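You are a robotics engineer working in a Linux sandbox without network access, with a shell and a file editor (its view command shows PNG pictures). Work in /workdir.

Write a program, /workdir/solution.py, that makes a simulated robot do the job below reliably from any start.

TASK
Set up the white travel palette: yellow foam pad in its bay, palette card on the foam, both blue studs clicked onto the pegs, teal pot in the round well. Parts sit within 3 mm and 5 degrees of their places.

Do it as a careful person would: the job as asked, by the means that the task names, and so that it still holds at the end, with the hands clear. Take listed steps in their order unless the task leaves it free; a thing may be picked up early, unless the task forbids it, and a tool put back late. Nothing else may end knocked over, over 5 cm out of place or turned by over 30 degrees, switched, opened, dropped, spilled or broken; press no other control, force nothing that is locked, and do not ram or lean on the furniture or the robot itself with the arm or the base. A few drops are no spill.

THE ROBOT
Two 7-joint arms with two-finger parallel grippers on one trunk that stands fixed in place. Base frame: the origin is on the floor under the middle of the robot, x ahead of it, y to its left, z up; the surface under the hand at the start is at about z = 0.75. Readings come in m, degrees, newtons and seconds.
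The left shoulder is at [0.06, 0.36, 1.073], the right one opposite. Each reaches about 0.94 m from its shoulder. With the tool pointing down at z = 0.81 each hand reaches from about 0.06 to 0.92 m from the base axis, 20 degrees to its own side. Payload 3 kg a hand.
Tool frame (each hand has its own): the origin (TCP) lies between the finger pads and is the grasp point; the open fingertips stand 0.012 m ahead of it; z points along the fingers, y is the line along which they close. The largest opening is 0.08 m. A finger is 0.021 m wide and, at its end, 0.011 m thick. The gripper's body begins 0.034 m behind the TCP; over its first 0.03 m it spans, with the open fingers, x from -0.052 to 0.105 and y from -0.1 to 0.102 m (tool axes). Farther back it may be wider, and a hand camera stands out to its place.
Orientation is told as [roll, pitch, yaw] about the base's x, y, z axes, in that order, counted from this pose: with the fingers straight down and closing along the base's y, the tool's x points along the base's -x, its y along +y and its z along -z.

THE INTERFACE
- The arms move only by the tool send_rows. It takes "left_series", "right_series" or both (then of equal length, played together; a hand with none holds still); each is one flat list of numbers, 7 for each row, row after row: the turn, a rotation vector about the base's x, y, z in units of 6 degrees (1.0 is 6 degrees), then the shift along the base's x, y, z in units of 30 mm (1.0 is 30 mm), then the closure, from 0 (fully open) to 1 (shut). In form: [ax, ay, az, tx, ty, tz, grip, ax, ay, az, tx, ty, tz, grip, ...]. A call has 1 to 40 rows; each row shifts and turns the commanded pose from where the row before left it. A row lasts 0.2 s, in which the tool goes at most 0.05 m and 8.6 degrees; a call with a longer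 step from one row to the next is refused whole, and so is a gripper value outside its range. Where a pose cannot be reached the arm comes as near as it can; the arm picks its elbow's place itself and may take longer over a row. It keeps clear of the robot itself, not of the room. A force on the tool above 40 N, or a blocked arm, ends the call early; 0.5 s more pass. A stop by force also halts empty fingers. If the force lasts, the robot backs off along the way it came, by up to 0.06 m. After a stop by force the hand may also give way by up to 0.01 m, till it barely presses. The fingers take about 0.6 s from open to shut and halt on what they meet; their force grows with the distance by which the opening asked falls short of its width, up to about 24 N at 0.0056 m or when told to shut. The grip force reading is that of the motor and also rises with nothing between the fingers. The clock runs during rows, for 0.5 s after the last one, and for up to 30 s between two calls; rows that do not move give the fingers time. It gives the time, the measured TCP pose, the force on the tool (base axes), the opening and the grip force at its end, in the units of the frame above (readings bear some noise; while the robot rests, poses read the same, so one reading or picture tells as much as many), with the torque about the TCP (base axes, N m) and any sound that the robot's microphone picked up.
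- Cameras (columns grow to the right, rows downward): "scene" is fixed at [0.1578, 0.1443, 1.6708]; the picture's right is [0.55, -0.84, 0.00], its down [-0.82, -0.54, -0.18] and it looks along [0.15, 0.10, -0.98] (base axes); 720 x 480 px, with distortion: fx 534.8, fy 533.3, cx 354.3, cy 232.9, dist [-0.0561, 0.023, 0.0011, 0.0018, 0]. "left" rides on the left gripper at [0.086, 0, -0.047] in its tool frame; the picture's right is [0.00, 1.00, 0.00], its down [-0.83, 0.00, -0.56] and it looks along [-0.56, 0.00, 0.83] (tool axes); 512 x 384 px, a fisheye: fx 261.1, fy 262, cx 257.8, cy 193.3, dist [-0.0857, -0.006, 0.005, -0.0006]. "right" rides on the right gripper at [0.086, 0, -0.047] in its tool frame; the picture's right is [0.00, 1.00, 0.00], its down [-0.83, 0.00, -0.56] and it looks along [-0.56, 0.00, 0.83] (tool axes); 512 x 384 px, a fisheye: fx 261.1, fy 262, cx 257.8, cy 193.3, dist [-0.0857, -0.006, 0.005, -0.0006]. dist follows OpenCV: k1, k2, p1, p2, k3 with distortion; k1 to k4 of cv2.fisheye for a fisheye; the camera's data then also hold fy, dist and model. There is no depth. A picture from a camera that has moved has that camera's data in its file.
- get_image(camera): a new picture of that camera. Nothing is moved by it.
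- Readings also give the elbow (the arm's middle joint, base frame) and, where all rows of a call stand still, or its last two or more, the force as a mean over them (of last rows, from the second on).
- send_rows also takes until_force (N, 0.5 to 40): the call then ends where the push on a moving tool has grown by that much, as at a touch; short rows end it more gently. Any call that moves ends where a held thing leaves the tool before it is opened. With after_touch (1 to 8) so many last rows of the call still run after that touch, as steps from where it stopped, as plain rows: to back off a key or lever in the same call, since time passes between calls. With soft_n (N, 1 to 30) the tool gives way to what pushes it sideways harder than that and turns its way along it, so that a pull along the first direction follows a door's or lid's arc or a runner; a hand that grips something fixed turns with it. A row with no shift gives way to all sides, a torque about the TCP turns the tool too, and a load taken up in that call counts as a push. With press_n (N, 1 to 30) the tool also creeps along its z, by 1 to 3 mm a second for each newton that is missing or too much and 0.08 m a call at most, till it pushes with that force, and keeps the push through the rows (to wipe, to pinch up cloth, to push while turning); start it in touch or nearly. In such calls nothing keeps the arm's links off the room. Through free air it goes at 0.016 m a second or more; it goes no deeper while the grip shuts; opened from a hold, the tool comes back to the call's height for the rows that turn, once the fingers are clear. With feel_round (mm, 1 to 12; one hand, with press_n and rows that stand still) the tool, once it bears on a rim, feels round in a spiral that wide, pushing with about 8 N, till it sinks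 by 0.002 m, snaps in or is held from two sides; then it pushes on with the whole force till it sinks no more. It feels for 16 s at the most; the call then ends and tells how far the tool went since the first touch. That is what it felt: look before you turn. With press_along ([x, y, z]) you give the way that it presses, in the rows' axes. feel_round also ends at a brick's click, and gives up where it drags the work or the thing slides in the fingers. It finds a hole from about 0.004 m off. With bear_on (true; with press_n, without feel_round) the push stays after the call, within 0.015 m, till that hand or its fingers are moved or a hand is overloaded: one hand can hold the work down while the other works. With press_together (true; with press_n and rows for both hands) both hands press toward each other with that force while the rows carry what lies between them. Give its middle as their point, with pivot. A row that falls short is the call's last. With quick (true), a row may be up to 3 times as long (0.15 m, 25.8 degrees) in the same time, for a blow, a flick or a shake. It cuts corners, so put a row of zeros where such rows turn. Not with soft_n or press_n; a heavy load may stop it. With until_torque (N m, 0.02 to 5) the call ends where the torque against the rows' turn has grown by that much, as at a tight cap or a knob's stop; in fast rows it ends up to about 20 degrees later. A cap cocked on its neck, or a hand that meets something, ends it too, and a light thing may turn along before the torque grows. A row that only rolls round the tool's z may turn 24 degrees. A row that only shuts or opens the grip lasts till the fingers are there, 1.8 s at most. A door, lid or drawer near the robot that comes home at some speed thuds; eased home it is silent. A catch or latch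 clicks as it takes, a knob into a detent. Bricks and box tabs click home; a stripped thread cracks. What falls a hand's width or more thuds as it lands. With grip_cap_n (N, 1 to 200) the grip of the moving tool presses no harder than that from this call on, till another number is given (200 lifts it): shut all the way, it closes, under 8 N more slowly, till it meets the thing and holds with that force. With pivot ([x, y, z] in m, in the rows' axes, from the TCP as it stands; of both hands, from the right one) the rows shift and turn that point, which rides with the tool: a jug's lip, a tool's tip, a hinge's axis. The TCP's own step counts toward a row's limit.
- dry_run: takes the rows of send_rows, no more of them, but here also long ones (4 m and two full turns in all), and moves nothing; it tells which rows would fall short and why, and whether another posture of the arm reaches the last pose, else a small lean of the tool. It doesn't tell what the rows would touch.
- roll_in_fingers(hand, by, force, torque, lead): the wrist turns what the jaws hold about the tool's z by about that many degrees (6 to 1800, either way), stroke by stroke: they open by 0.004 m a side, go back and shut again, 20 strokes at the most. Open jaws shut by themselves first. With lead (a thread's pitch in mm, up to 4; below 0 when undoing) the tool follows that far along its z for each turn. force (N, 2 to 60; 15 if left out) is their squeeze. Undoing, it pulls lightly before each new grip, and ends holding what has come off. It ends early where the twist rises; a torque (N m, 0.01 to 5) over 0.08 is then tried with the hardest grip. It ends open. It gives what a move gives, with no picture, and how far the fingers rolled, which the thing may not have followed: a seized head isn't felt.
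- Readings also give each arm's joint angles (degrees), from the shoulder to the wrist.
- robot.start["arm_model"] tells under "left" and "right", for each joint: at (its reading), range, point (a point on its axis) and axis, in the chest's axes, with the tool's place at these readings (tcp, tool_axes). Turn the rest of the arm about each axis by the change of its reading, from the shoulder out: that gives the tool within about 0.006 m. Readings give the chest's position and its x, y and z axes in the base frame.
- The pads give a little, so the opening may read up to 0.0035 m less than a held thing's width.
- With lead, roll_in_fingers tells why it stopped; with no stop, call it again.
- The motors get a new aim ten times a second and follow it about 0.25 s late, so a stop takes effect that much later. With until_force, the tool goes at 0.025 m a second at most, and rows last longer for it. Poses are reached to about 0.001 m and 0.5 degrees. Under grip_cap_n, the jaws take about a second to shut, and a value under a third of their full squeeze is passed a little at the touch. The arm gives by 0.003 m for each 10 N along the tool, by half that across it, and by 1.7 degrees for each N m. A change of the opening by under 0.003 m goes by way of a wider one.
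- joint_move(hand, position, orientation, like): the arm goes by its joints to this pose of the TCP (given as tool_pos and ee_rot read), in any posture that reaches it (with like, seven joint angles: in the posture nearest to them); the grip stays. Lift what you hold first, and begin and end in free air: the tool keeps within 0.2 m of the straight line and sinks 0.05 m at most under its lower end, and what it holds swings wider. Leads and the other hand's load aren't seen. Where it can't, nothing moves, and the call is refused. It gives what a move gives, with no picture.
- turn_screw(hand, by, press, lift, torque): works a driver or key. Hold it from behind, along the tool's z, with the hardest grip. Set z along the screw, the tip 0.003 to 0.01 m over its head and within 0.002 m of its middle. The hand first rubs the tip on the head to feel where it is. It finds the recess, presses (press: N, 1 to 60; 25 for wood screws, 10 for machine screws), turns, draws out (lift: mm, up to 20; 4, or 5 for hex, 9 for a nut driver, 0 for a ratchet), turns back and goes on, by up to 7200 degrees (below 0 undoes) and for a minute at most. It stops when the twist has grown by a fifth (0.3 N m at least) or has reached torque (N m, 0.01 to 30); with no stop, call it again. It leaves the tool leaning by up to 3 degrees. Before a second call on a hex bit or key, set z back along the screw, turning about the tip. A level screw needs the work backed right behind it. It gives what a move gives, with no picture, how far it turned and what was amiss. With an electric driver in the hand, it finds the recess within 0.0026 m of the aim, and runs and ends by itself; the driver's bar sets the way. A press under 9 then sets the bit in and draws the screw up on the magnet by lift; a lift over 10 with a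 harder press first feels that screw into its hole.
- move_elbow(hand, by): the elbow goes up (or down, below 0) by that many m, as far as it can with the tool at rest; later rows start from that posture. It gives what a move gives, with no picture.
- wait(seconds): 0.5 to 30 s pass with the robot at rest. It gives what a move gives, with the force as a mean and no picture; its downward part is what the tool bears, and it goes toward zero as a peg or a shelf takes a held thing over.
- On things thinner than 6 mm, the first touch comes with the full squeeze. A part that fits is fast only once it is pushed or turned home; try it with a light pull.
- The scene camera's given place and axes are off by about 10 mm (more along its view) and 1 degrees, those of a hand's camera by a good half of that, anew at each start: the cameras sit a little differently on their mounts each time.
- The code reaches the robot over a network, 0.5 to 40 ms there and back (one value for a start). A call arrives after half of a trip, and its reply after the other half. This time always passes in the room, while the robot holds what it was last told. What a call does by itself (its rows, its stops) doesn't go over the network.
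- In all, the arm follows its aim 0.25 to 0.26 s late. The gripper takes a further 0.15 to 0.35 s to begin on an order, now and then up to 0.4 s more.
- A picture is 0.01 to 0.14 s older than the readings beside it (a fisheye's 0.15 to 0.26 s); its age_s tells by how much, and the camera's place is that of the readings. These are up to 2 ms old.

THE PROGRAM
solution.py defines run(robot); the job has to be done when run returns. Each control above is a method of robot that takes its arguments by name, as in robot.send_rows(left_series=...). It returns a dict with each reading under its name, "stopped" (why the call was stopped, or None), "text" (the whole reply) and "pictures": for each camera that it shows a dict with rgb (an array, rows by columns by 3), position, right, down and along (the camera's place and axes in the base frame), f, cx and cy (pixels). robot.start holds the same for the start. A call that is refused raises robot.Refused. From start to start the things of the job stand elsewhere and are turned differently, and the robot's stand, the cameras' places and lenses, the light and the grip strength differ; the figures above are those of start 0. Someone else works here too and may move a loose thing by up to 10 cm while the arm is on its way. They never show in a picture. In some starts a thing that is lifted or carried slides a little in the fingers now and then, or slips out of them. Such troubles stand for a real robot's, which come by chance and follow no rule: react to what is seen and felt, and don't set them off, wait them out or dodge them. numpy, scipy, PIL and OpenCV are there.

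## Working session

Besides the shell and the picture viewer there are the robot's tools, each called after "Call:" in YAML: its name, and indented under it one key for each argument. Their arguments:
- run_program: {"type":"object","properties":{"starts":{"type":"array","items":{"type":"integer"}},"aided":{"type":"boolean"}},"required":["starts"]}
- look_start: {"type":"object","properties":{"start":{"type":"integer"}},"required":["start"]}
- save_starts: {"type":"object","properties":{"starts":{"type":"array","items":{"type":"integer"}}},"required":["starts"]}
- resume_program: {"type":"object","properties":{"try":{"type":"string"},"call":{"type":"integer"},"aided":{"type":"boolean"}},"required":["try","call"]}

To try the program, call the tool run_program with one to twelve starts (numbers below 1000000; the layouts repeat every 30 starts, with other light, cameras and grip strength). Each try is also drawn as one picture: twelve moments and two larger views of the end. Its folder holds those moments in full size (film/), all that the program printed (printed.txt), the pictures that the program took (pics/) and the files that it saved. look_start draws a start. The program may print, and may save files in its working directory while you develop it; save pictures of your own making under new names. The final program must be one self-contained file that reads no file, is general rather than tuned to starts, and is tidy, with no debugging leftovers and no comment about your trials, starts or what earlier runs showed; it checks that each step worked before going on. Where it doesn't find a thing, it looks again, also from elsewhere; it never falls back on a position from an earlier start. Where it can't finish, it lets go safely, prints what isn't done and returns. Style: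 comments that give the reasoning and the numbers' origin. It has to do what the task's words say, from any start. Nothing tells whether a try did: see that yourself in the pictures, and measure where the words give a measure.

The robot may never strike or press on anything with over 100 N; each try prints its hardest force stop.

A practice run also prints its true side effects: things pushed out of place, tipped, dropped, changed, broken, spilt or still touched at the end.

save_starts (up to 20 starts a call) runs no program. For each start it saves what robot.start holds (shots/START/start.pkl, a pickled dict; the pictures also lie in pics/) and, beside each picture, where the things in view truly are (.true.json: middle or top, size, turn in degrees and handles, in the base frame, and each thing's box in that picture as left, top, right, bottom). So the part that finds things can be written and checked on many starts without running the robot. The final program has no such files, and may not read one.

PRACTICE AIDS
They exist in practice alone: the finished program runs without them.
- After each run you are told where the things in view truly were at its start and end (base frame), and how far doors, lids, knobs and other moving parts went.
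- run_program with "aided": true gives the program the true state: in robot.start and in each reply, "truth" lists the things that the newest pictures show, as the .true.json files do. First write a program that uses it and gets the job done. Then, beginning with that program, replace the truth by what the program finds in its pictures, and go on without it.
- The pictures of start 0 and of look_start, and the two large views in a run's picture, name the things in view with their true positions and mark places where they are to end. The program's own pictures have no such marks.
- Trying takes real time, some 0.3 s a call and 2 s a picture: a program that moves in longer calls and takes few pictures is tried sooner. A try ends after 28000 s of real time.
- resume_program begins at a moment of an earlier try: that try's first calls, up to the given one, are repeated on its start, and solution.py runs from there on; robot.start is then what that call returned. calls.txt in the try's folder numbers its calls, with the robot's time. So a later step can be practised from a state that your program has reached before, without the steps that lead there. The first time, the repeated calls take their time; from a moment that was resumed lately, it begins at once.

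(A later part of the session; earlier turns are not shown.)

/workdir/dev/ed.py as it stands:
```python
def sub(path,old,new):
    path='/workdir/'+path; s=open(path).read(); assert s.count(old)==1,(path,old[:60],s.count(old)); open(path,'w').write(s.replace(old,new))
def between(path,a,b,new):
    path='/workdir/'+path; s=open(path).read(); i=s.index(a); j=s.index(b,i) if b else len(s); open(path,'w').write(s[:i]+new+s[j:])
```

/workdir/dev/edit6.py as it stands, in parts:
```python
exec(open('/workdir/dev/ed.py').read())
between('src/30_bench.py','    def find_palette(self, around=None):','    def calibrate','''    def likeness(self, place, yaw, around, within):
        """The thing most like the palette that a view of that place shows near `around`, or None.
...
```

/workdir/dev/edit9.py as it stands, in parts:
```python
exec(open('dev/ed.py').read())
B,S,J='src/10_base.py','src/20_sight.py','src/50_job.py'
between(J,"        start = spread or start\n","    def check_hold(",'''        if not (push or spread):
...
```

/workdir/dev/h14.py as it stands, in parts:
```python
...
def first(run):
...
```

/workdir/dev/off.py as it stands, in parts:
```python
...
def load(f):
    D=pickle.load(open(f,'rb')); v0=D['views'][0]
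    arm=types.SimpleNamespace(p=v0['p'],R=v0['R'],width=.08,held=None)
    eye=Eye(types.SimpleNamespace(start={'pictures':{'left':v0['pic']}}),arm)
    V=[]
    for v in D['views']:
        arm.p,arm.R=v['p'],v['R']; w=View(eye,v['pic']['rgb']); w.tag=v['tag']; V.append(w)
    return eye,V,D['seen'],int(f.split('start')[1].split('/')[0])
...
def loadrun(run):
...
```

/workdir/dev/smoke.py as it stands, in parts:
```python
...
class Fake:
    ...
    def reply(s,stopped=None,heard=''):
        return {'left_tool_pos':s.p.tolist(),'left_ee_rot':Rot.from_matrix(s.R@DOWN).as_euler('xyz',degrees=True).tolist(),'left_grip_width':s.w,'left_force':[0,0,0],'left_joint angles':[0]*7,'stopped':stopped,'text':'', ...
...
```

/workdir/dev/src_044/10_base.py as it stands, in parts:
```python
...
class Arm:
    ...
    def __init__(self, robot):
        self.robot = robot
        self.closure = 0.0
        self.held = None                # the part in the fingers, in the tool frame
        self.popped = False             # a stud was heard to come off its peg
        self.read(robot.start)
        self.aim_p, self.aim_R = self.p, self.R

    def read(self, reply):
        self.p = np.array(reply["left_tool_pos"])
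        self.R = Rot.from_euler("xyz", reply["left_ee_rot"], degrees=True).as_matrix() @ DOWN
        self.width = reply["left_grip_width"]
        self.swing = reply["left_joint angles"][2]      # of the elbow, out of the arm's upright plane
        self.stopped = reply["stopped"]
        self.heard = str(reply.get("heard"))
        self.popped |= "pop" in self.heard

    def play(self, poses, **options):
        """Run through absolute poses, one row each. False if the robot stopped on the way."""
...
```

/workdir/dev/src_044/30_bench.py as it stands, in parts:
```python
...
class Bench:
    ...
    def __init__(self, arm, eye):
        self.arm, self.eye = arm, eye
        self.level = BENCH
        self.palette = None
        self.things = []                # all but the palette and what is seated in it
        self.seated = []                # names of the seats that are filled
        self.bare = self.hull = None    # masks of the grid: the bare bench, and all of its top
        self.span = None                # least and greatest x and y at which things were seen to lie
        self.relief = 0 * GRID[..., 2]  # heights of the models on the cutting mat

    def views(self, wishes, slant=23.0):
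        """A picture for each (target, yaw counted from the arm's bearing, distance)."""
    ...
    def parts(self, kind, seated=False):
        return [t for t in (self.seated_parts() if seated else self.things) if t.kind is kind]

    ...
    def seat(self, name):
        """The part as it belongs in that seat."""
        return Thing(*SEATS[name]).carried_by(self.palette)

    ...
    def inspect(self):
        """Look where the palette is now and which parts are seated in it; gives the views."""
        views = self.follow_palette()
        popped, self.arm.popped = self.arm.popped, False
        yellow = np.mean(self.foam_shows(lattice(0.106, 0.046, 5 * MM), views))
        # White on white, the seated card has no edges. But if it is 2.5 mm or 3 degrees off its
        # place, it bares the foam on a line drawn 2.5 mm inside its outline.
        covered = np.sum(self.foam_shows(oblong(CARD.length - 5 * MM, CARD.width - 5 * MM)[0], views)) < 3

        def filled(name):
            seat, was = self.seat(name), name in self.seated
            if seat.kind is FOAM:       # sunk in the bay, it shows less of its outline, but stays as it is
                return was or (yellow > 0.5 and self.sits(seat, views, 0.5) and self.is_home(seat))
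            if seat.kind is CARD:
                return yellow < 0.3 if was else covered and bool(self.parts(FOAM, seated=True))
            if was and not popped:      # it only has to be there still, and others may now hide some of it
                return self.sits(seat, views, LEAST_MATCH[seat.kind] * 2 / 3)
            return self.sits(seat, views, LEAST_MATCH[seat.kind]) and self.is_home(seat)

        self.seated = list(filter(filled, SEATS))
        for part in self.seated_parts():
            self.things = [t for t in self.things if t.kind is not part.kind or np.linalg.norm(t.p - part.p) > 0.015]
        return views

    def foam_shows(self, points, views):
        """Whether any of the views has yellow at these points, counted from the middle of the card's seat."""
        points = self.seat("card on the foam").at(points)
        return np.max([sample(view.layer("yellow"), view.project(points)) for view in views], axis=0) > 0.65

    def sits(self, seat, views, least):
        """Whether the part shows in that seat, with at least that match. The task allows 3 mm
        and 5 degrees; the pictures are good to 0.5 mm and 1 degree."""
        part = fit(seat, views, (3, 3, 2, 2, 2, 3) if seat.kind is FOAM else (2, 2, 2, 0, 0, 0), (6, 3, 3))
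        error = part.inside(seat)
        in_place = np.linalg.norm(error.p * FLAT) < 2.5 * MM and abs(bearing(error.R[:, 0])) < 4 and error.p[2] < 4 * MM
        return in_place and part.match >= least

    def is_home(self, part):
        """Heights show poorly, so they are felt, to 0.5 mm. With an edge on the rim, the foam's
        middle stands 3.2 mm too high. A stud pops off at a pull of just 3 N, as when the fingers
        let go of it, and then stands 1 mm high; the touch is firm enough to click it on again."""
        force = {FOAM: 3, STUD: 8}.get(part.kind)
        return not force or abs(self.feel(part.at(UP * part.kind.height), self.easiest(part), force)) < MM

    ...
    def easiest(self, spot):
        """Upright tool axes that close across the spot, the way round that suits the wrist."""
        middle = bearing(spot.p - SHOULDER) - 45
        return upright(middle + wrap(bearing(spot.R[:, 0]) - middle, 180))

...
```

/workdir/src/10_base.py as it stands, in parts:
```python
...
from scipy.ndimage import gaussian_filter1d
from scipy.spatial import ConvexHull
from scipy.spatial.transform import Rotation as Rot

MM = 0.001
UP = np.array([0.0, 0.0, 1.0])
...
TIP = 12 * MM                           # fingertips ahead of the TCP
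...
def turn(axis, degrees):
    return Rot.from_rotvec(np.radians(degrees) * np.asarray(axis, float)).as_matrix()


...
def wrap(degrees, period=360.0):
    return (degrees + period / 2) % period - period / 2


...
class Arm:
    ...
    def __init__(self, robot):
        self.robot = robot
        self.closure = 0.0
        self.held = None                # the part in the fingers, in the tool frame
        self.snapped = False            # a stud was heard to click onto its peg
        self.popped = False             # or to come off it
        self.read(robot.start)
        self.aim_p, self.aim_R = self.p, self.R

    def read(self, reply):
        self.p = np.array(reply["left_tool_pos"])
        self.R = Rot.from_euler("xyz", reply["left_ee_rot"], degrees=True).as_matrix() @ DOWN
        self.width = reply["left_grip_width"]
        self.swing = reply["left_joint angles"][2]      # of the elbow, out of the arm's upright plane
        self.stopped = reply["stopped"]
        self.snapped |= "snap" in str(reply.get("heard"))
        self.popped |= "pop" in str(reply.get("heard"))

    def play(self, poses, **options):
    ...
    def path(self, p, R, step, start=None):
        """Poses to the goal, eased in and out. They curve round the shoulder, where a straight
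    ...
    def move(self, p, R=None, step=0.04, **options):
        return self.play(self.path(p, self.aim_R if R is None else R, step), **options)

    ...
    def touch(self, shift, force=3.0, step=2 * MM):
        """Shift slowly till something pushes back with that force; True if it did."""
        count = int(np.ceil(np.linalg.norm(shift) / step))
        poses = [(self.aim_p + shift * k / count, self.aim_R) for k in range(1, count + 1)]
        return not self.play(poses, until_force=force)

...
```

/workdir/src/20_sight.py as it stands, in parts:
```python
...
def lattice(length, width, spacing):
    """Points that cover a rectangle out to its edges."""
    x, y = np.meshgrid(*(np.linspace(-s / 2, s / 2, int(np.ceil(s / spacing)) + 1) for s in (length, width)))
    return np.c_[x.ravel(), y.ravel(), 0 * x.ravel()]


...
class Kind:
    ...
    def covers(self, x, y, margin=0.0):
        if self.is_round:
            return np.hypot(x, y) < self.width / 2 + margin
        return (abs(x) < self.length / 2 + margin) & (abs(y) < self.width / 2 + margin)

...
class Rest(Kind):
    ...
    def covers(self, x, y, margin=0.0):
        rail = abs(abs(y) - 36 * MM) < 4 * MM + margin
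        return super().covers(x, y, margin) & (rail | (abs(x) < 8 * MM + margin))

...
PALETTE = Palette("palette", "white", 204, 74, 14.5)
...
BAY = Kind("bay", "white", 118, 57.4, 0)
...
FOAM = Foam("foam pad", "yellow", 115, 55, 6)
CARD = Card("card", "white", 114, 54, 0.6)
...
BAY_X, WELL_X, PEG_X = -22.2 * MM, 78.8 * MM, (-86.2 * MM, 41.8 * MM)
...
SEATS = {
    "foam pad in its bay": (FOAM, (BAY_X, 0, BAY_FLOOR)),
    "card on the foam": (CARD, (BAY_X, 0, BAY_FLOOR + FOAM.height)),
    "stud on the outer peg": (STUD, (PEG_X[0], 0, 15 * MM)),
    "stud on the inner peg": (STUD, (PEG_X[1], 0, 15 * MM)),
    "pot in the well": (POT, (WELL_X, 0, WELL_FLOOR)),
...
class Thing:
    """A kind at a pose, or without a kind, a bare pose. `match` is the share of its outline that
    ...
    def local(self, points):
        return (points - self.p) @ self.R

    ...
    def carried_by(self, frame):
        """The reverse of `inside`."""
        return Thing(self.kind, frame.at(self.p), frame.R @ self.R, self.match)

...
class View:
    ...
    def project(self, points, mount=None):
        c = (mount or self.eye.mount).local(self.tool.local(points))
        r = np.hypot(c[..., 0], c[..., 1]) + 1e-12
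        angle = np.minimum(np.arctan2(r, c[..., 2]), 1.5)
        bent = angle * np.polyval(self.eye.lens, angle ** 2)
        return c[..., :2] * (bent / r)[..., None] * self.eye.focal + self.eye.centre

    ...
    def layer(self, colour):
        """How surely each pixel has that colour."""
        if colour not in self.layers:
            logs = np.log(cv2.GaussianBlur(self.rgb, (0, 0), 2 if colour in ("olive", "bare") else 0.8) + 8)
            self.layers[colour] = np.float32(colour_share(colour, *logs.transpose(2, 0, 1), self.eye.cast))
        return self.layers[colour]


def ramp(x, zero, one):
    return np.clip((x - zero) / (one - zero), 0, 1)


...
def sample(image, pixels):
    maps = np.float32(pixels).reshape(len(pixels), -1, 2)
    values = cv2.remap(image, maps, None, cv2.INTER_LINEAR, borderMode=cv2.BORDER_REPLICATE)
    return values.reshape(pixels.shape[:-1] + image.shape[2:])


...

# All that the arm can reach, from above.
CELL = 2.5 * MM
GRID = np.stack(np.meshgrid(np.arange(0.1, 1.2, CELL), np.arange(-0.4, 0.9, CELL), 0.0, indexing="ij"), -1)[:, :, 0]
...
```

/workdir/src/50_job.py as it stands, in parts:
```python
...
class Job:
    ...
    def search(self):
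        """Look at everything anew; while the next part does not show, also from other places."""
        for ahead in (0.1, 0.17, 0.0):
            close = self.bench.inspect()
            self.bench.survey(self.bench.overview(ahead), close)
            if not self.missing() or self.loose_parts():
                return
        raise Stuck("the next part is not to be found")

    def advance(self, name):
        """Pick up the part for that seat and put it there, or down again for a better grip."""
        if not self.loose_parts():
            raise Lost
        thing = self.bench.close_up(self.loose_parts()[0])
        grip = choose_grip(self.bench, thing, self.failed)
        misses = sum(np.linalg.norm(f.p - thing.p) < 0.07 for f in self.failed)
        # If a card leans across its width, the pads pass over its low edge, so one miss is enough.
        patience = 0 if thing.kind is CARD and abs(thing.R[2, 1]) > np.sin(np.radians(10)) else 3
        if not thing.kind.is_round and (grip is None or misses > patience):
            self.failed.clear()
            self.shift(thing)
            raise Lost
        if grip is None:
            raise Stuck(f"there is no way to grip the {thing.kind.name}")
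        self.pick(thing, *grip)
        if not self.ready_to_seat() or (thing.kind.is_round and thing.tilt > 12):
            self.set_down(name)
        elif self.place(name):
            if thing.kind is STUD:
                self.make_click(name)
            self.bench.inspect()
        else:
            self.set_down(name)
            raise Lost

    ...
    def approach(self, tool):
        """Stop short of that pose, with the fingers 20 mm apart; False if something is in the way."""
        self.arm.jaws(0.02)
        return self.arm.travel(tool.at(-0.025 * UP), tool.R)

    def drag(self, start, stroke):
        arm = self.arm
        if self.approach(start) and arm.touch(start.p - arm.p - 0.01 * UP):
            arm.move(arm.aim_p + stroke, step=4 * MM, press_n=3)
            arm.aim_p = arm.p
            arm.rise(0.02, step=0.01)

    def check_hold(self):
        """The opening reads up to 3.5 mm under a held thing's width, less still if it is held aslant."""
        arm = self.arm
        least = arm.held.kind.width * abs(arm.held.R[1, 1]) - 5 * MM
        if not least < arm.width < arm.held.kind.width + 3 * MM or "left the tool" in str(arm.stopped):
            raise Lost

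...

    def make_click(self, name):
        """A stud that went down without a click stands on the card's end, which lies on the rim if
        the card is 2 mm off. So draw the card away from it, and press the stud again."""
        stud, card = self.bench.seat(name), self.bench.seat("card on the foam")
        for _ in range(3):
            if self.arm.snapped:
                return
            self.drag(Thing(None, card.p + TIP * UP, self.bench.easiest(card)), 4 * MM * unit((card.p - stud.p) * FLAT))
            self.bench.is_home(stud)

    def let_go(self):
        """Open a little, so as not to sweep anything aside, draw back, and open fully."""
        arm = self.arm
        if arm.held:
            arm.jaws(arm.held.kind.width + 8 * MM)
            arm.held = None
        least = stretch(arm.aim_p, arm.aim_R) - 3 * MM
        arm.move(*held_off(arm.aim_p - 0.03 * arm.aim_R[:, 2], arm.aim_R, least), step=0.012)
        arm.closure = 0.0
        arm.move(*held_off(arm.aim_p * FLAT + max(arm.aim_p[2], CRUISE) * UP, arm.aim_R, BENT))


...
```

View /workdir/dev/v.png

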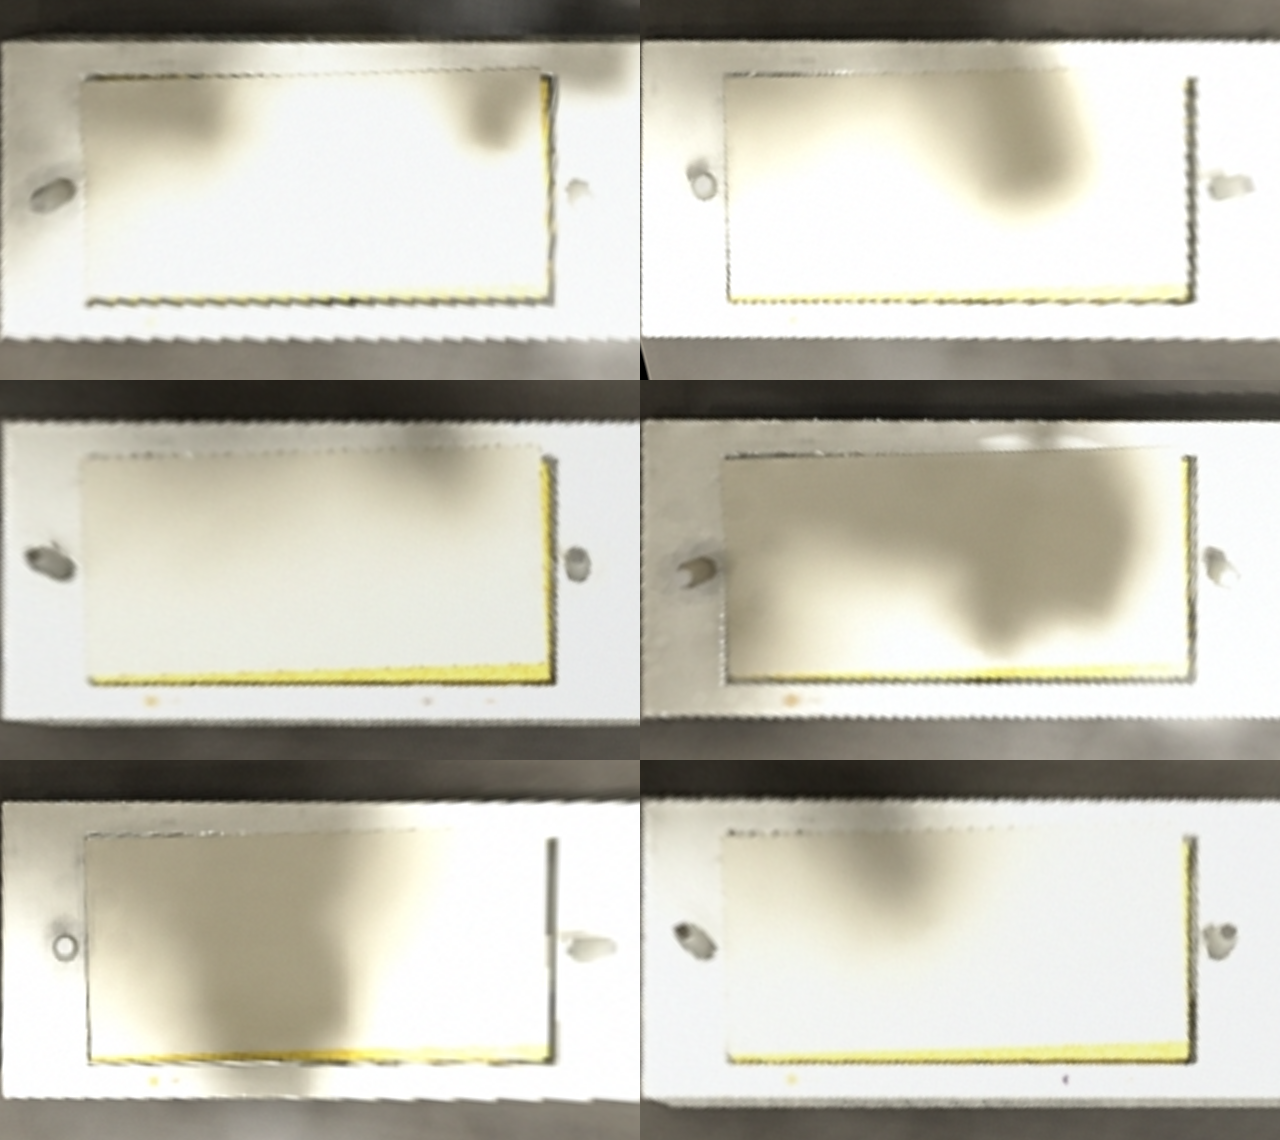

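```bash
cd /workdir && cat > dev/w2.py <<'EOF'
exec(open('/workdir/dev/off.py').read())
import os,re
from scipy.optimize import least_squares
from multiprocessing import Pool
def cover(seat,views,lo=.3,hi=.7,soft=.7):
    points=lattice(BAY.length-MM,BAY.width-MM,.7*MM)
    at=seat.at(points)
    bared=ramp(np.max([sample(v.layer('yellow'),v.project(at)) for v in views],axis=0),lo,hi)
    sure_=FOAM.covers(points[:,0],points[:,1],-1.5*MM)
    def misses(x):
        l=(points-[x[0]*MM,x[1]*MM,0])@turn(UP,x[2])
        out=ramp(np.maximum(abs(l[:,0])-CARD.length/2,abs(l[:,1])-CARD.width/2),-soft*MM,soft*MM)
        m=out-bared
        return np.r_[np.where(sure_,m,np.minimum(m,0)),.3*x]
    r=least_squares(misses,np.zeros(3),max_nfev=60)
    return r.x,bared[sure_].mean(),np.mean(r.fun**2)
def one(run):
    L=open(f'/workdir/runs/{run}/log.txt').read(); V=None; out=[]
    for m in re.finditer(r'pictures (\d+) \.\. (\d+)\n.*fit palette\[ *(\S+) +(\S+) +([^\] ]+) *\] y(\S+) .* m(\S+) .*\n(?:.*\n){0,12}?.*seated (.*)',L):
        a,b=int(m[1]),int(m[2])
        if b-a!=2 or 'foam' not in m[8] or float(m[7])<.55: continue
        V=V or loadrun(run); views=V[a:b+1]
        P=Thing(PALETTE,np.array([float(m[k]) for k in (3,4,5)])*MM,turn(UP,float(m[6]))); seat=Thing(*SEATS['card on the foam']).carried_by(P)
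        c=[t for t in views[0].truth if t['name']=='palette card']
        if not c or np.linalg.norm(c[0]['centre']-seat.p)>.05 or 'stud' in m[8]: continue
        t0=time.time(); x,y,res=cover(seat,views); l=seat.local(np.array(c[0]['centre']))*1000
        out.append((run,a,np.r_[l[:2],wrap(c[0]['yaw']-float(m[6]),180)],c[0]['centre'][2],c[0]['tilt'],x,y,res,'card' in m[8],time.time()-t0))
    return out
if __name__=='__main__':
    runs=[os.path.basename(os.path.dirname(f)) for f in sorted(glob.glob('/workdir/runs/0[3-4]*_start*/data.pkl')+glob.glob('/workdir/runs/02[6-9]_start*/data.pkl'))]
    with Pool(2) as P: R=sum(P.map(one,runs),[])
    pickle.dump(R,open('/tmp/cover.pkl','wb'))
    np.set_printoptions(precision=1)
    good=[r for r in R if r[3]==.764]; E=np.array([r[5] for r in good]); print(len(good),'in bay: est sd',E.std(0),'max',abs(E).max(0),'err sd',np.std([r[5]-r[2] for r in good],0),'t',max(r[9] for r in R))
    for r in R:
        if r[3]!=.764 or abs(r[5]).max()>1.3: print(r[0],r[1],'true',r[2],r[3],r[4],'est',r[5],f'y{r[6]:.2f} res{r[7]:.3f}',r[8])
EOF
time python3 dev/w2.py
```

```text
77 in bay: est sd [0.5 0.6 0.3] max [1.4 1.3 1.5] err sd [0.4 0.5 0.3] t 1.4888591766357422
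031_start324 48 true [ 0.5 -3.2 -2.3] 0.765 1 est [-0.1 -3.  -2.3] y0.03 res0.001 False
031_start324 55 true [ 0.1 -0.3 -1.2] 0.764 0 est [-0.  -0.1 -1.5] y0.00 res0.000 True
032_start334 25 true [-13.1 -34.6   3.2] 0.765 0 est [-13.5 -34.9   3.1] y0.69 res0.010 False
032_start334 39 true [14.7 34.4 -4. ] 0.765 0 est [14.7 35.2 -4. ] y0.71 res0.010 False
032_start334 82 true [ -3.7 -42.7  -5.7] 0.762 22 est [ -5.7 -40.9   0. ] y0.92 res0.123 False
032_start334 91 true [ -3.5 -42.8  -5.6] 0.762 22 est [ -1.4 -40.9   0. ] y0.92 res0.137 False
032_start334 100 true [ -4.2 -42.7  -5.7] 0.762 22 est [ -6.4 -40.9   0. ] y0.92 res0.124 False
032_start334 109 true [ -3.7 -42.6  -5.6] 0.762 22 est [ -6.4 -40.9   0. ] y0.92 res0.124 False
032_start338 67 true [26.5 42.3  7.1] 0.763 22 est [29.9 40.7  3.8] y0.93 res0.118 False
032_start338 88 true [ -5.7 -42.6   6.2] 0.762 22 est [ 31.9 -39.7   1. ] y0.93 res0.118 False
032_start338 97 true [ -5.6 -43.    6.2] 0.762 22 est [ 31.4 -39.7   0.7] y0.92 res0.117 False
032_start338 110 true [ -3.2 -48.9   4.1] 0.761 19 est [ 33.3 -40.3  -3.8] y0.99 res0.169 False
032_start350 147 true [34.6 35.9  3.4] 0.765 0 est [33.6 36.7  3. ] y0.77 res0.020 False
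032_start354 31 true [ -8.6 -14.    7.2] 0.769 4 est [ -9.3 -15.8   8.1] y0.33 res0.004 False
033_start364 54 true [27.7 19.4  7. ] 0.769 13 est [28.7 25.   6.4] y0.58 res0.013 False
033_start364 84 true [23.6 13.1  4. ] 0.77 5 est [23.7 15.4  5.7] y0.41 res0.007 False
033_start368 47 true [35.4 21.2 15.2] 0.769 13 est [34.8 26.2 13.7] y0.60 res0.022 False
033_start368 62 true [-4.2 28.3 -4.7] 0.765 0 est [-4.2 29.5 -4.2] y0.56 res0.007 False
033_start370 70 true [-17.4   3.5  -5.9] 0.769 5 est [-17.5   3.8  -6.3] y0.19 res0.006 False
033_start370 85 true [-16.8   4.9   3.9] 0.769 5 est [-17.1   6.8   3.3] y0.24 res0.004 False
033_start371 136 true [-11.   46.3  27.2] 0.763 14 est [-34.   34.7  -2.2] y0.89 res0.152 False
033_start372 64 true [-15.1 -17.6   4.2] 0.769 4 est [-15.1 -18.5   4.7] y0.38 res0.024 False
033_start372 78 true [-16.2 -16.9   4.3] 0.769 4 est [-16.2 -18.8   4.7] y0.42 res0.005 False
033_start372 93 true [ 21.9 -15.    0.1] 0.77 4 est [  4.6 -13.   -7.8] y0.30 res0.106 False
033_start372 106 true [ 21.9 -14.7   0.2] 0.77 5 est [  3.   -8.1 -11. ] y0.19 res0.087 False
033_start372 120 true [ 20.8 -14.5   0. ] 0.77 5 est [ -1.2  -8.6 -10.9] y0.16 res0.074 False
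033_start372 141 true [ 26.  -27.9 -10.9] 0.765 0 est [ -3.8 -17.1 -20.3] y0.35 res0.091 False
033_start377 47 true [13.5  6.5  6.5] 0.769 5 est [14.   8.   8.1] y0.22 res0.004 False
033_start377 77 true [-19.5  17.    4.5] 0.769 5 est [-20.1  18.9   3.2] y0.46 res0.006 False
033_start380 40 true [ 11.6  20.1 -12. ] 0.769 13 est [ 11.7  23.4 -11.6] y0.49 res0.006 False
033_start380 55 true [28.2  3.4  4.1] 0.77 5 est [28.2  4.2  4.9] y0.27 res0.009 False
033_start380 124 true [20.3 10.7 -9. ] 0.769 5 est [21.  11.9 -8.4] y0.36 res0.005 False
033_start384 41 true [ 11.  -28.2  11.2] 0.767 13 est [ 10.1 -33.3   9.8] y0.66 res0.009 False
033_start384 56 true [  5.  -27.1  -6.8] 0.765 0 est [  5.1 -28.   -7.2] y0.54 res0.007 False
033_start384 71 true [-17.  -43.5   0.2] 0.762 25 est [-16.4 -40.    1.4] y0.98 res0.180 False
040_start1054 27 true [ 0.4 -0.6 -0.1] 0.764 0 est [ 0.6 -1.3 -0. ] y0.00 res0.001 True
040_start393 44 true [6.8 0.4 0.1] 0.769 4 est [6.3 1.9 0.9] y0.06 res0.005 False
040_start403 67 true [ 1.9 -0.3 -0.1] 0.764 0 est [ 1.3 -0.5 -0. ] y0.00 res0.000 True
042_start463 58 true [-2.   0.1  0. ] 0.765 0 est [-1.7 -0.9  0. ] y0.01 res0.000 True
042_start493 96 true [ 0.8 -0.   0. ] 0.764 0 est [ 1.4 -0.4  0.6] y0.00 res0.000 True
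043_start556 200 true [-18.9   0.4  -0.7] 0.769 5 est [-19.5  -0.1  -0.4] y0.17 res0.018 False
043_start556 206 true [-18.9   0.5  -0.7] 0.769 5 est [-19.   -0.1  -0.1] y0.16 res0.017 False
044_start608 59 true [ 8.6 24.  29.3] 0.765 1 est [ 7.9 24.8 29.7] y0.46 res0.012 False
044_start608 89 true [14.3 46.  -0.7] 0.761 23 est [ 0.1 40.1  0.8] y1.00 res0.226 False
045_start612 27 true [2.  0.  0.2] 0.765 0 est [1.6 1.1 0.1] y0.01 res0.001 True
045_start613 58 true [1.  0.1 1. ] 0.764 0 est [1.4 0.6 0.4] y0.00 res0.000 True
046_start634 41 true [ 2.5 -0.1  0.1] 0.765 0 est [ 2.4  0.9 -0.1] y0.01 res0.001 True
046_start635 84 true [-3.1 -0.6  0.1] 0.765 0 est [-2.2 -0.6  0.3] y0.01 res0.001 True
046_start636 27 true [-2.1 -0.9  0.7] 0.765 0 est [-2.2 -1.7  0.4] y0.02 res0.001 True
046_start639 26 true [-1.1  2.2  2.1] 0.765 1 est [-1.7  2.5  1.9] y0.03 res0.001 False
046_start639 35 true [-1.1  2.1  2.1] 0.765 1 est [-1.7  2.5  1.9] y0.03 res0.001 False
046_start639 44 true [-1.2  2.1  2.1] 0.765 1 est [-1.7  2.5  1.9] y0.03 res0.001 False
046_start639 56 true [-1.1  2.3  2.1] 0.765 1 est [-1.7  2.6  1.9] y0.03 res0.001 False
046_start639 68 true [-1.   2.   2.1] 0.765 1 est [-1.6  2.5  1.9] y0.03 res0.001 False
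046_start639 80 true [-1.1  2.   2.1] 0.765 1 est [-1.5  2.2  1.8] y0.03 res0.001 False
046_start639 92 true [-1.1  2.1  2.1] 0.765 1 est [-1.9  2.4  1.9] y0.03 res0.001 False
046_start639 107 true [-2.5  0.3  0.1] 0.765 0 est [-2.9 -0.4 -0.2] y0.02 res0.001 False
046_start639 116 true [-1.5  0.2  0.1] 0.765 0 est [-1.7 -0.2  0. ] y0.01 res0.001 True
046_start650 27 true [2.5 0.3 0. ] 0.765 0 est [ 1.7 -0.5 -0.1] y0.01 res0.004 True
real	0m45.650s
user	1m4.526s
sys	0m19.973s
```

```bash
cd /workdir && python3 - <<'EOF'
import pickle,numpy as np
R=pickle.load(open('/tmp/cover.pkl','rb'))
g=np.array([r[5] for r in R if r[3]==.764]); s=abs(g[:,1])+abs(g[:,2]); print(np.sort(s).round(1)[-15:], np.sort(abs(g[:,0])).round(1)[-10:], g.mean(0), max(r[7] for r in R if r[3]==.764))
EOF
cat > dev/edit10.py <<'EOF'
exec(open('dev/ed.py').read())
B,S,N,J='src/10_base.py','src/20_sight.py','src/30_bench.py','src/50_job.py'
sub(B,"from scipy.spatial import ConvexHull\n","from scipy.optimize import least_squares\nfrom scipy.spatial import ConvexHull\n")
sub(B,"""        self.snapped = False            # a stud was heard to click onto its peg
        self.popped = False             # or to come off it
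""","""        self.popped = False             # a stud was heard to come off its peg
        self.snapped = False            # one was heard to click on, and none to come off since
""")
sub(B,"""        self.snapped |= "snap" in str(reply.get("heard"))
        self.popped |= "pop" in str(reply.get("heard"))
""","""        heard = str(reply.get("heard"))
        self.popped |= "pop" in heard
        self.snapped = "pop" not in heard and (self.snapped or "snap" in heard)
""")
sub(S,"# All that the arm can reach, from above.\n",'''def fit_cover(seat, views):
    """White on white, a card on the palette shows few edges, but the foam that it leaves bare tells
    where it lies, to 0.5 mm. Gives the share of the foam that is bare and, if that is little and
    a card explains it, how far the card is from its seat (x and y in mm, yaw)."""
    points = lattice(BAY.length - MM, BAY.width - MM, 0.7 * MM)
    bare = ramp(np.max([sample(v.layer("yellow"), v.project(seat.at(points))) for v in views], axis=0), 0.3, 0.7)
    on_foam = FOAM.covers(points[:, 0], points[:, 1], -1.5 * MM)    # wherever in the bay that lies

    def misses(offset):
        x, y, _ = abs((points - [*offset[:2] * MM, 0]) @ turn(UP, offset[2])).T
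        miss = ramp(np.maximum(x - CARD.length / 2, y - CARD.width / 2), -0.7 * MM, 0.7 * MM) - bare
        return np.r_[np.where(on_foam, miss, np.minimum(miss, 0)), 0.3 * offset]

    share = np.mean(bare[on_foam])
    found = share < 0.3 and least_squares(misses, np.zeros(3), max_nfev=60)
    return share, found.x if found and np.mean(found.fun ** 2) < 0.03 else None


# All that the arm can reach, from above.
''')
sub(N,"""        self.seated = []                # names of the seats that are filled
""","""        self.seated = []                # names of the seats that are filled
        self.askew = None               # the card's offset, while it lies on the foam but not in the bay
""")
between(N,"        yellow = np.mean(self.foam_shows(","        def filled(name):",'''        yellow, offset = fit_cover(self.seat("card on the foam"), views)
        offset = offset if len(self.seated) == 1 else None

''')
sub(N,'''            if seat.kind is CARD:
                return yellow < 0.3 if was else covered and bool(self.parts(FOAM, seated=True))
''','''            if seat.kind is CARD and was:
                return yellow < 0.3
            if seat.kind is CARD:       # it has about 2 mm of play each way; a degree moves its corners by 1 mm
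                return offset is not None and abs(offset[0]) < 1.5 and abs(offset[1]) + abs(offset[2]) < 2.2
''')
sub(N,'''        self.seated = list(filter(filled, SEATS))
''','''        self.seated = list(filter(filled, SEATS))
        self.askew = None if self.parts(CARD, seated=True) else offset
''')
between(N,"    def foam_shows(self","    def sits(self","")
sub(J,"            close = self.bench.inspect()\n","            close = self.review()\n")
sub(J,'''                self.make_click(name)
            self.bench.inspect()
''','''                self.make_click(name)
            self.review()
''')
sub(J,'''    def advance(self, name):''','''    def review(self):
        """Inspect the palette; gives the views. A card that lies a little askew on the foam
        is too low to pinch, so it is drawn into the bay."""
        views = self.bench.inspect()
        for _ in range(3):
            if self.bench.askew is not None:
                self.slide_card(self.bench.askew, -self.bench.askew)
                views = self.bench.inspect()
        return views

    def advance(self, name):''')
sub(J,'''    def drag(self, start, stroke):
        arm = self.arm
        if self.approach(start) and arm.touch(start.p - arm.p - 0.01 * UP):
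            arm.move(arm.aim_p + stroke, step=4 * MM, press_n=3)
''','''    def drag(self, start, stroke, yaw=0.0):
        arm = self.arm
        if self.approach(start) and arm.touch(start.p - arm.p - 0.01 * UP):
            arm.move(arm.aim_p + stroke, turn(UP, yaw) @ arm.aim_R, step=4 * MM, press_n=3)
''')
sub(J,'''    def check_hold(self):''','''    def slide_card(self, offset, change):
        """On the foam, the card follows the fingertips fully. Both arguments are x and y (mm) and yaw in its seat."""
        seat = self.bench.seat("card on the foam")
        start = Thing(None, seat.at([*offset[:2] * MM, TIP]), self.bench.easiest(seat))
        self.drag(start, seat.R[:, :2] @ change[:2] * MM, change[2])

    def check_hold(self):''')
between(J,"    def make_click(self, name):","    def let_go(",'''    def make_click(self, name):
        """Press a stud that went down without a click, or came off again. If that does not help,
        the card's end lies on the rim under it, and has to be drawn away first."""
        away = -np.sign(SEATS[name][1][0] - BAY_X) * np.array([2.5, 0, 0])
        for attempt in range(3):
            if self.arm.snapped:
                return
            if attempt:
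                self.slide_card(np.zeros(3), away)
            self.bench.is_home(self.bench.seat(name))

''')
EOF
python3 dev/edit10.py; awk 'length>120' src/*.py; sed -n '/def inspect/,/def sits/p' src/30_bench.py
```

```text
[1.  1.  1.  1.  1.1 1.1 1.1 1.1 1.1 1.2 1.2 1.3 1.3 1.4 1.5] [0.7 0.7 0.8 0.9 0.9 1.  1.1 1.3 1.4 1.4] [-0.07616823  0.0156122   0.03258564] 0.001425712909107644
    def inspect(self):
        """Look where the palette is now and which parts are seated in it; gives the views."""
        views = self.follow_palette()
        popped, self.arm.popped = self.arm.popped, False
        yellow, offset = fit_cover(self.seat("card on the foam"), views)
        offset = offset if len(self.seated) == 1 else None

        def filled(name):
            seat, was = self.seat(name), name in self.seated
            if seat.kind is FOAM:       # sunk in the bay, it shows less of its outline, but stays as it is
                return was or (yellow > 0.5 and self.sits(seat, views, 0.5) and self.is_home(seat))
            if seat.kind is CARD and was:
                return yellow < 0.3
            if seat.kind is CARD:       # it has about 2 mm of play each way; a degree moves its corners by 1 mm
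                return offset is not None and abs(offset[0]) < 1.5 and abs(offset[1]) + abs(offset[2]) < 2.2
            if was and not popped:      # it only has to be there still, and others may now hide some of it
                return self.sits(seat, views, LEAST_MATCH[seat.kind] * 2 / 3)
            return self.sits(seat, views, LEAST_MATCH[seat.kind]) and self.is_home(seat)

        self.seated = list(filter(filled, SEATS))
        self.askew = None if self.parts(CARD, seated=True) else offset
        for part in self.seated_parts():
            self.things = [t for t in self.things if t.kind is not part.kind or np.linalg.norm(t.p - part.p) > 0.015]
        return views

    def sits(self, seat, views, least):
```

```bash
cd /workdir; ls; wc -l src/*.py; cat dev/d7.py
```

```text
__pycache__
dev
pics
runs
shots
solution.py
src
start0
  265 src/10_base.py
  516 src/20_sight.py
  429 src/30_bench.py
  186 src/40_grip.py
  394 src/50_job.py
 1790 total

# experiment: lay the card 2.4 mm off along its length, so that its end lies on the rim; no pot
_rng=np.random.default_rng(); _off=[_rng.choice([-1,1])]
def _true():
    T=_S['truth']; P=next((a for a in T if a['name']=='travel palette'),None)
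    if not P: return ''
    y=np.radians(P['yaw']); R=np.array([[np.cos(y),np.sin(y),0],[-np.sin(y),np.cos(y),0],[0,0,1]])
    return ' | '.join(f"{a['name'].split()[-1]} {(R@(np.array(a['centre'])-P['centre'])*1000)[:2].round(1)} z{a['centre'][2]} t{a['tilt']}" for a in T if a['name'] in('yellow foam pad','palette card','blue press stud') and np.linalg.norm(np.array(a['centre'])-P['centre'])<.1)+f" pal {P['centre'][:2]}"
_lay=Job.lay_in
def _lay2(self,tool):
    if self.arm.held.kind is CARD and _off[0]:
        tool.p=tool.p+_off[0]*2.3*MM*self.bench.palette.R[:,0]; _log('#### offset',_off[0]); _off[0]=0
    return _lay(self,tool)
Job.lay_in=_lay2
_dr=Job.drag
def _dr2(self,start,stroke):
    _log('#### before',_true()); _dr(self,start,stroke); self.eye.look(); _log('#### after ',_true())
Job.drag=_dr2
_ins=Bench.inspect
def _ins2(self):
    r=_ins(self); _log('#### inspect',len(self.seated),_true()); return r
Bench.inspect=_ins2
_miss=Job.missing
Job.missing=lambda s:[n for n in _miss(s) if 'pot' not in n]
```

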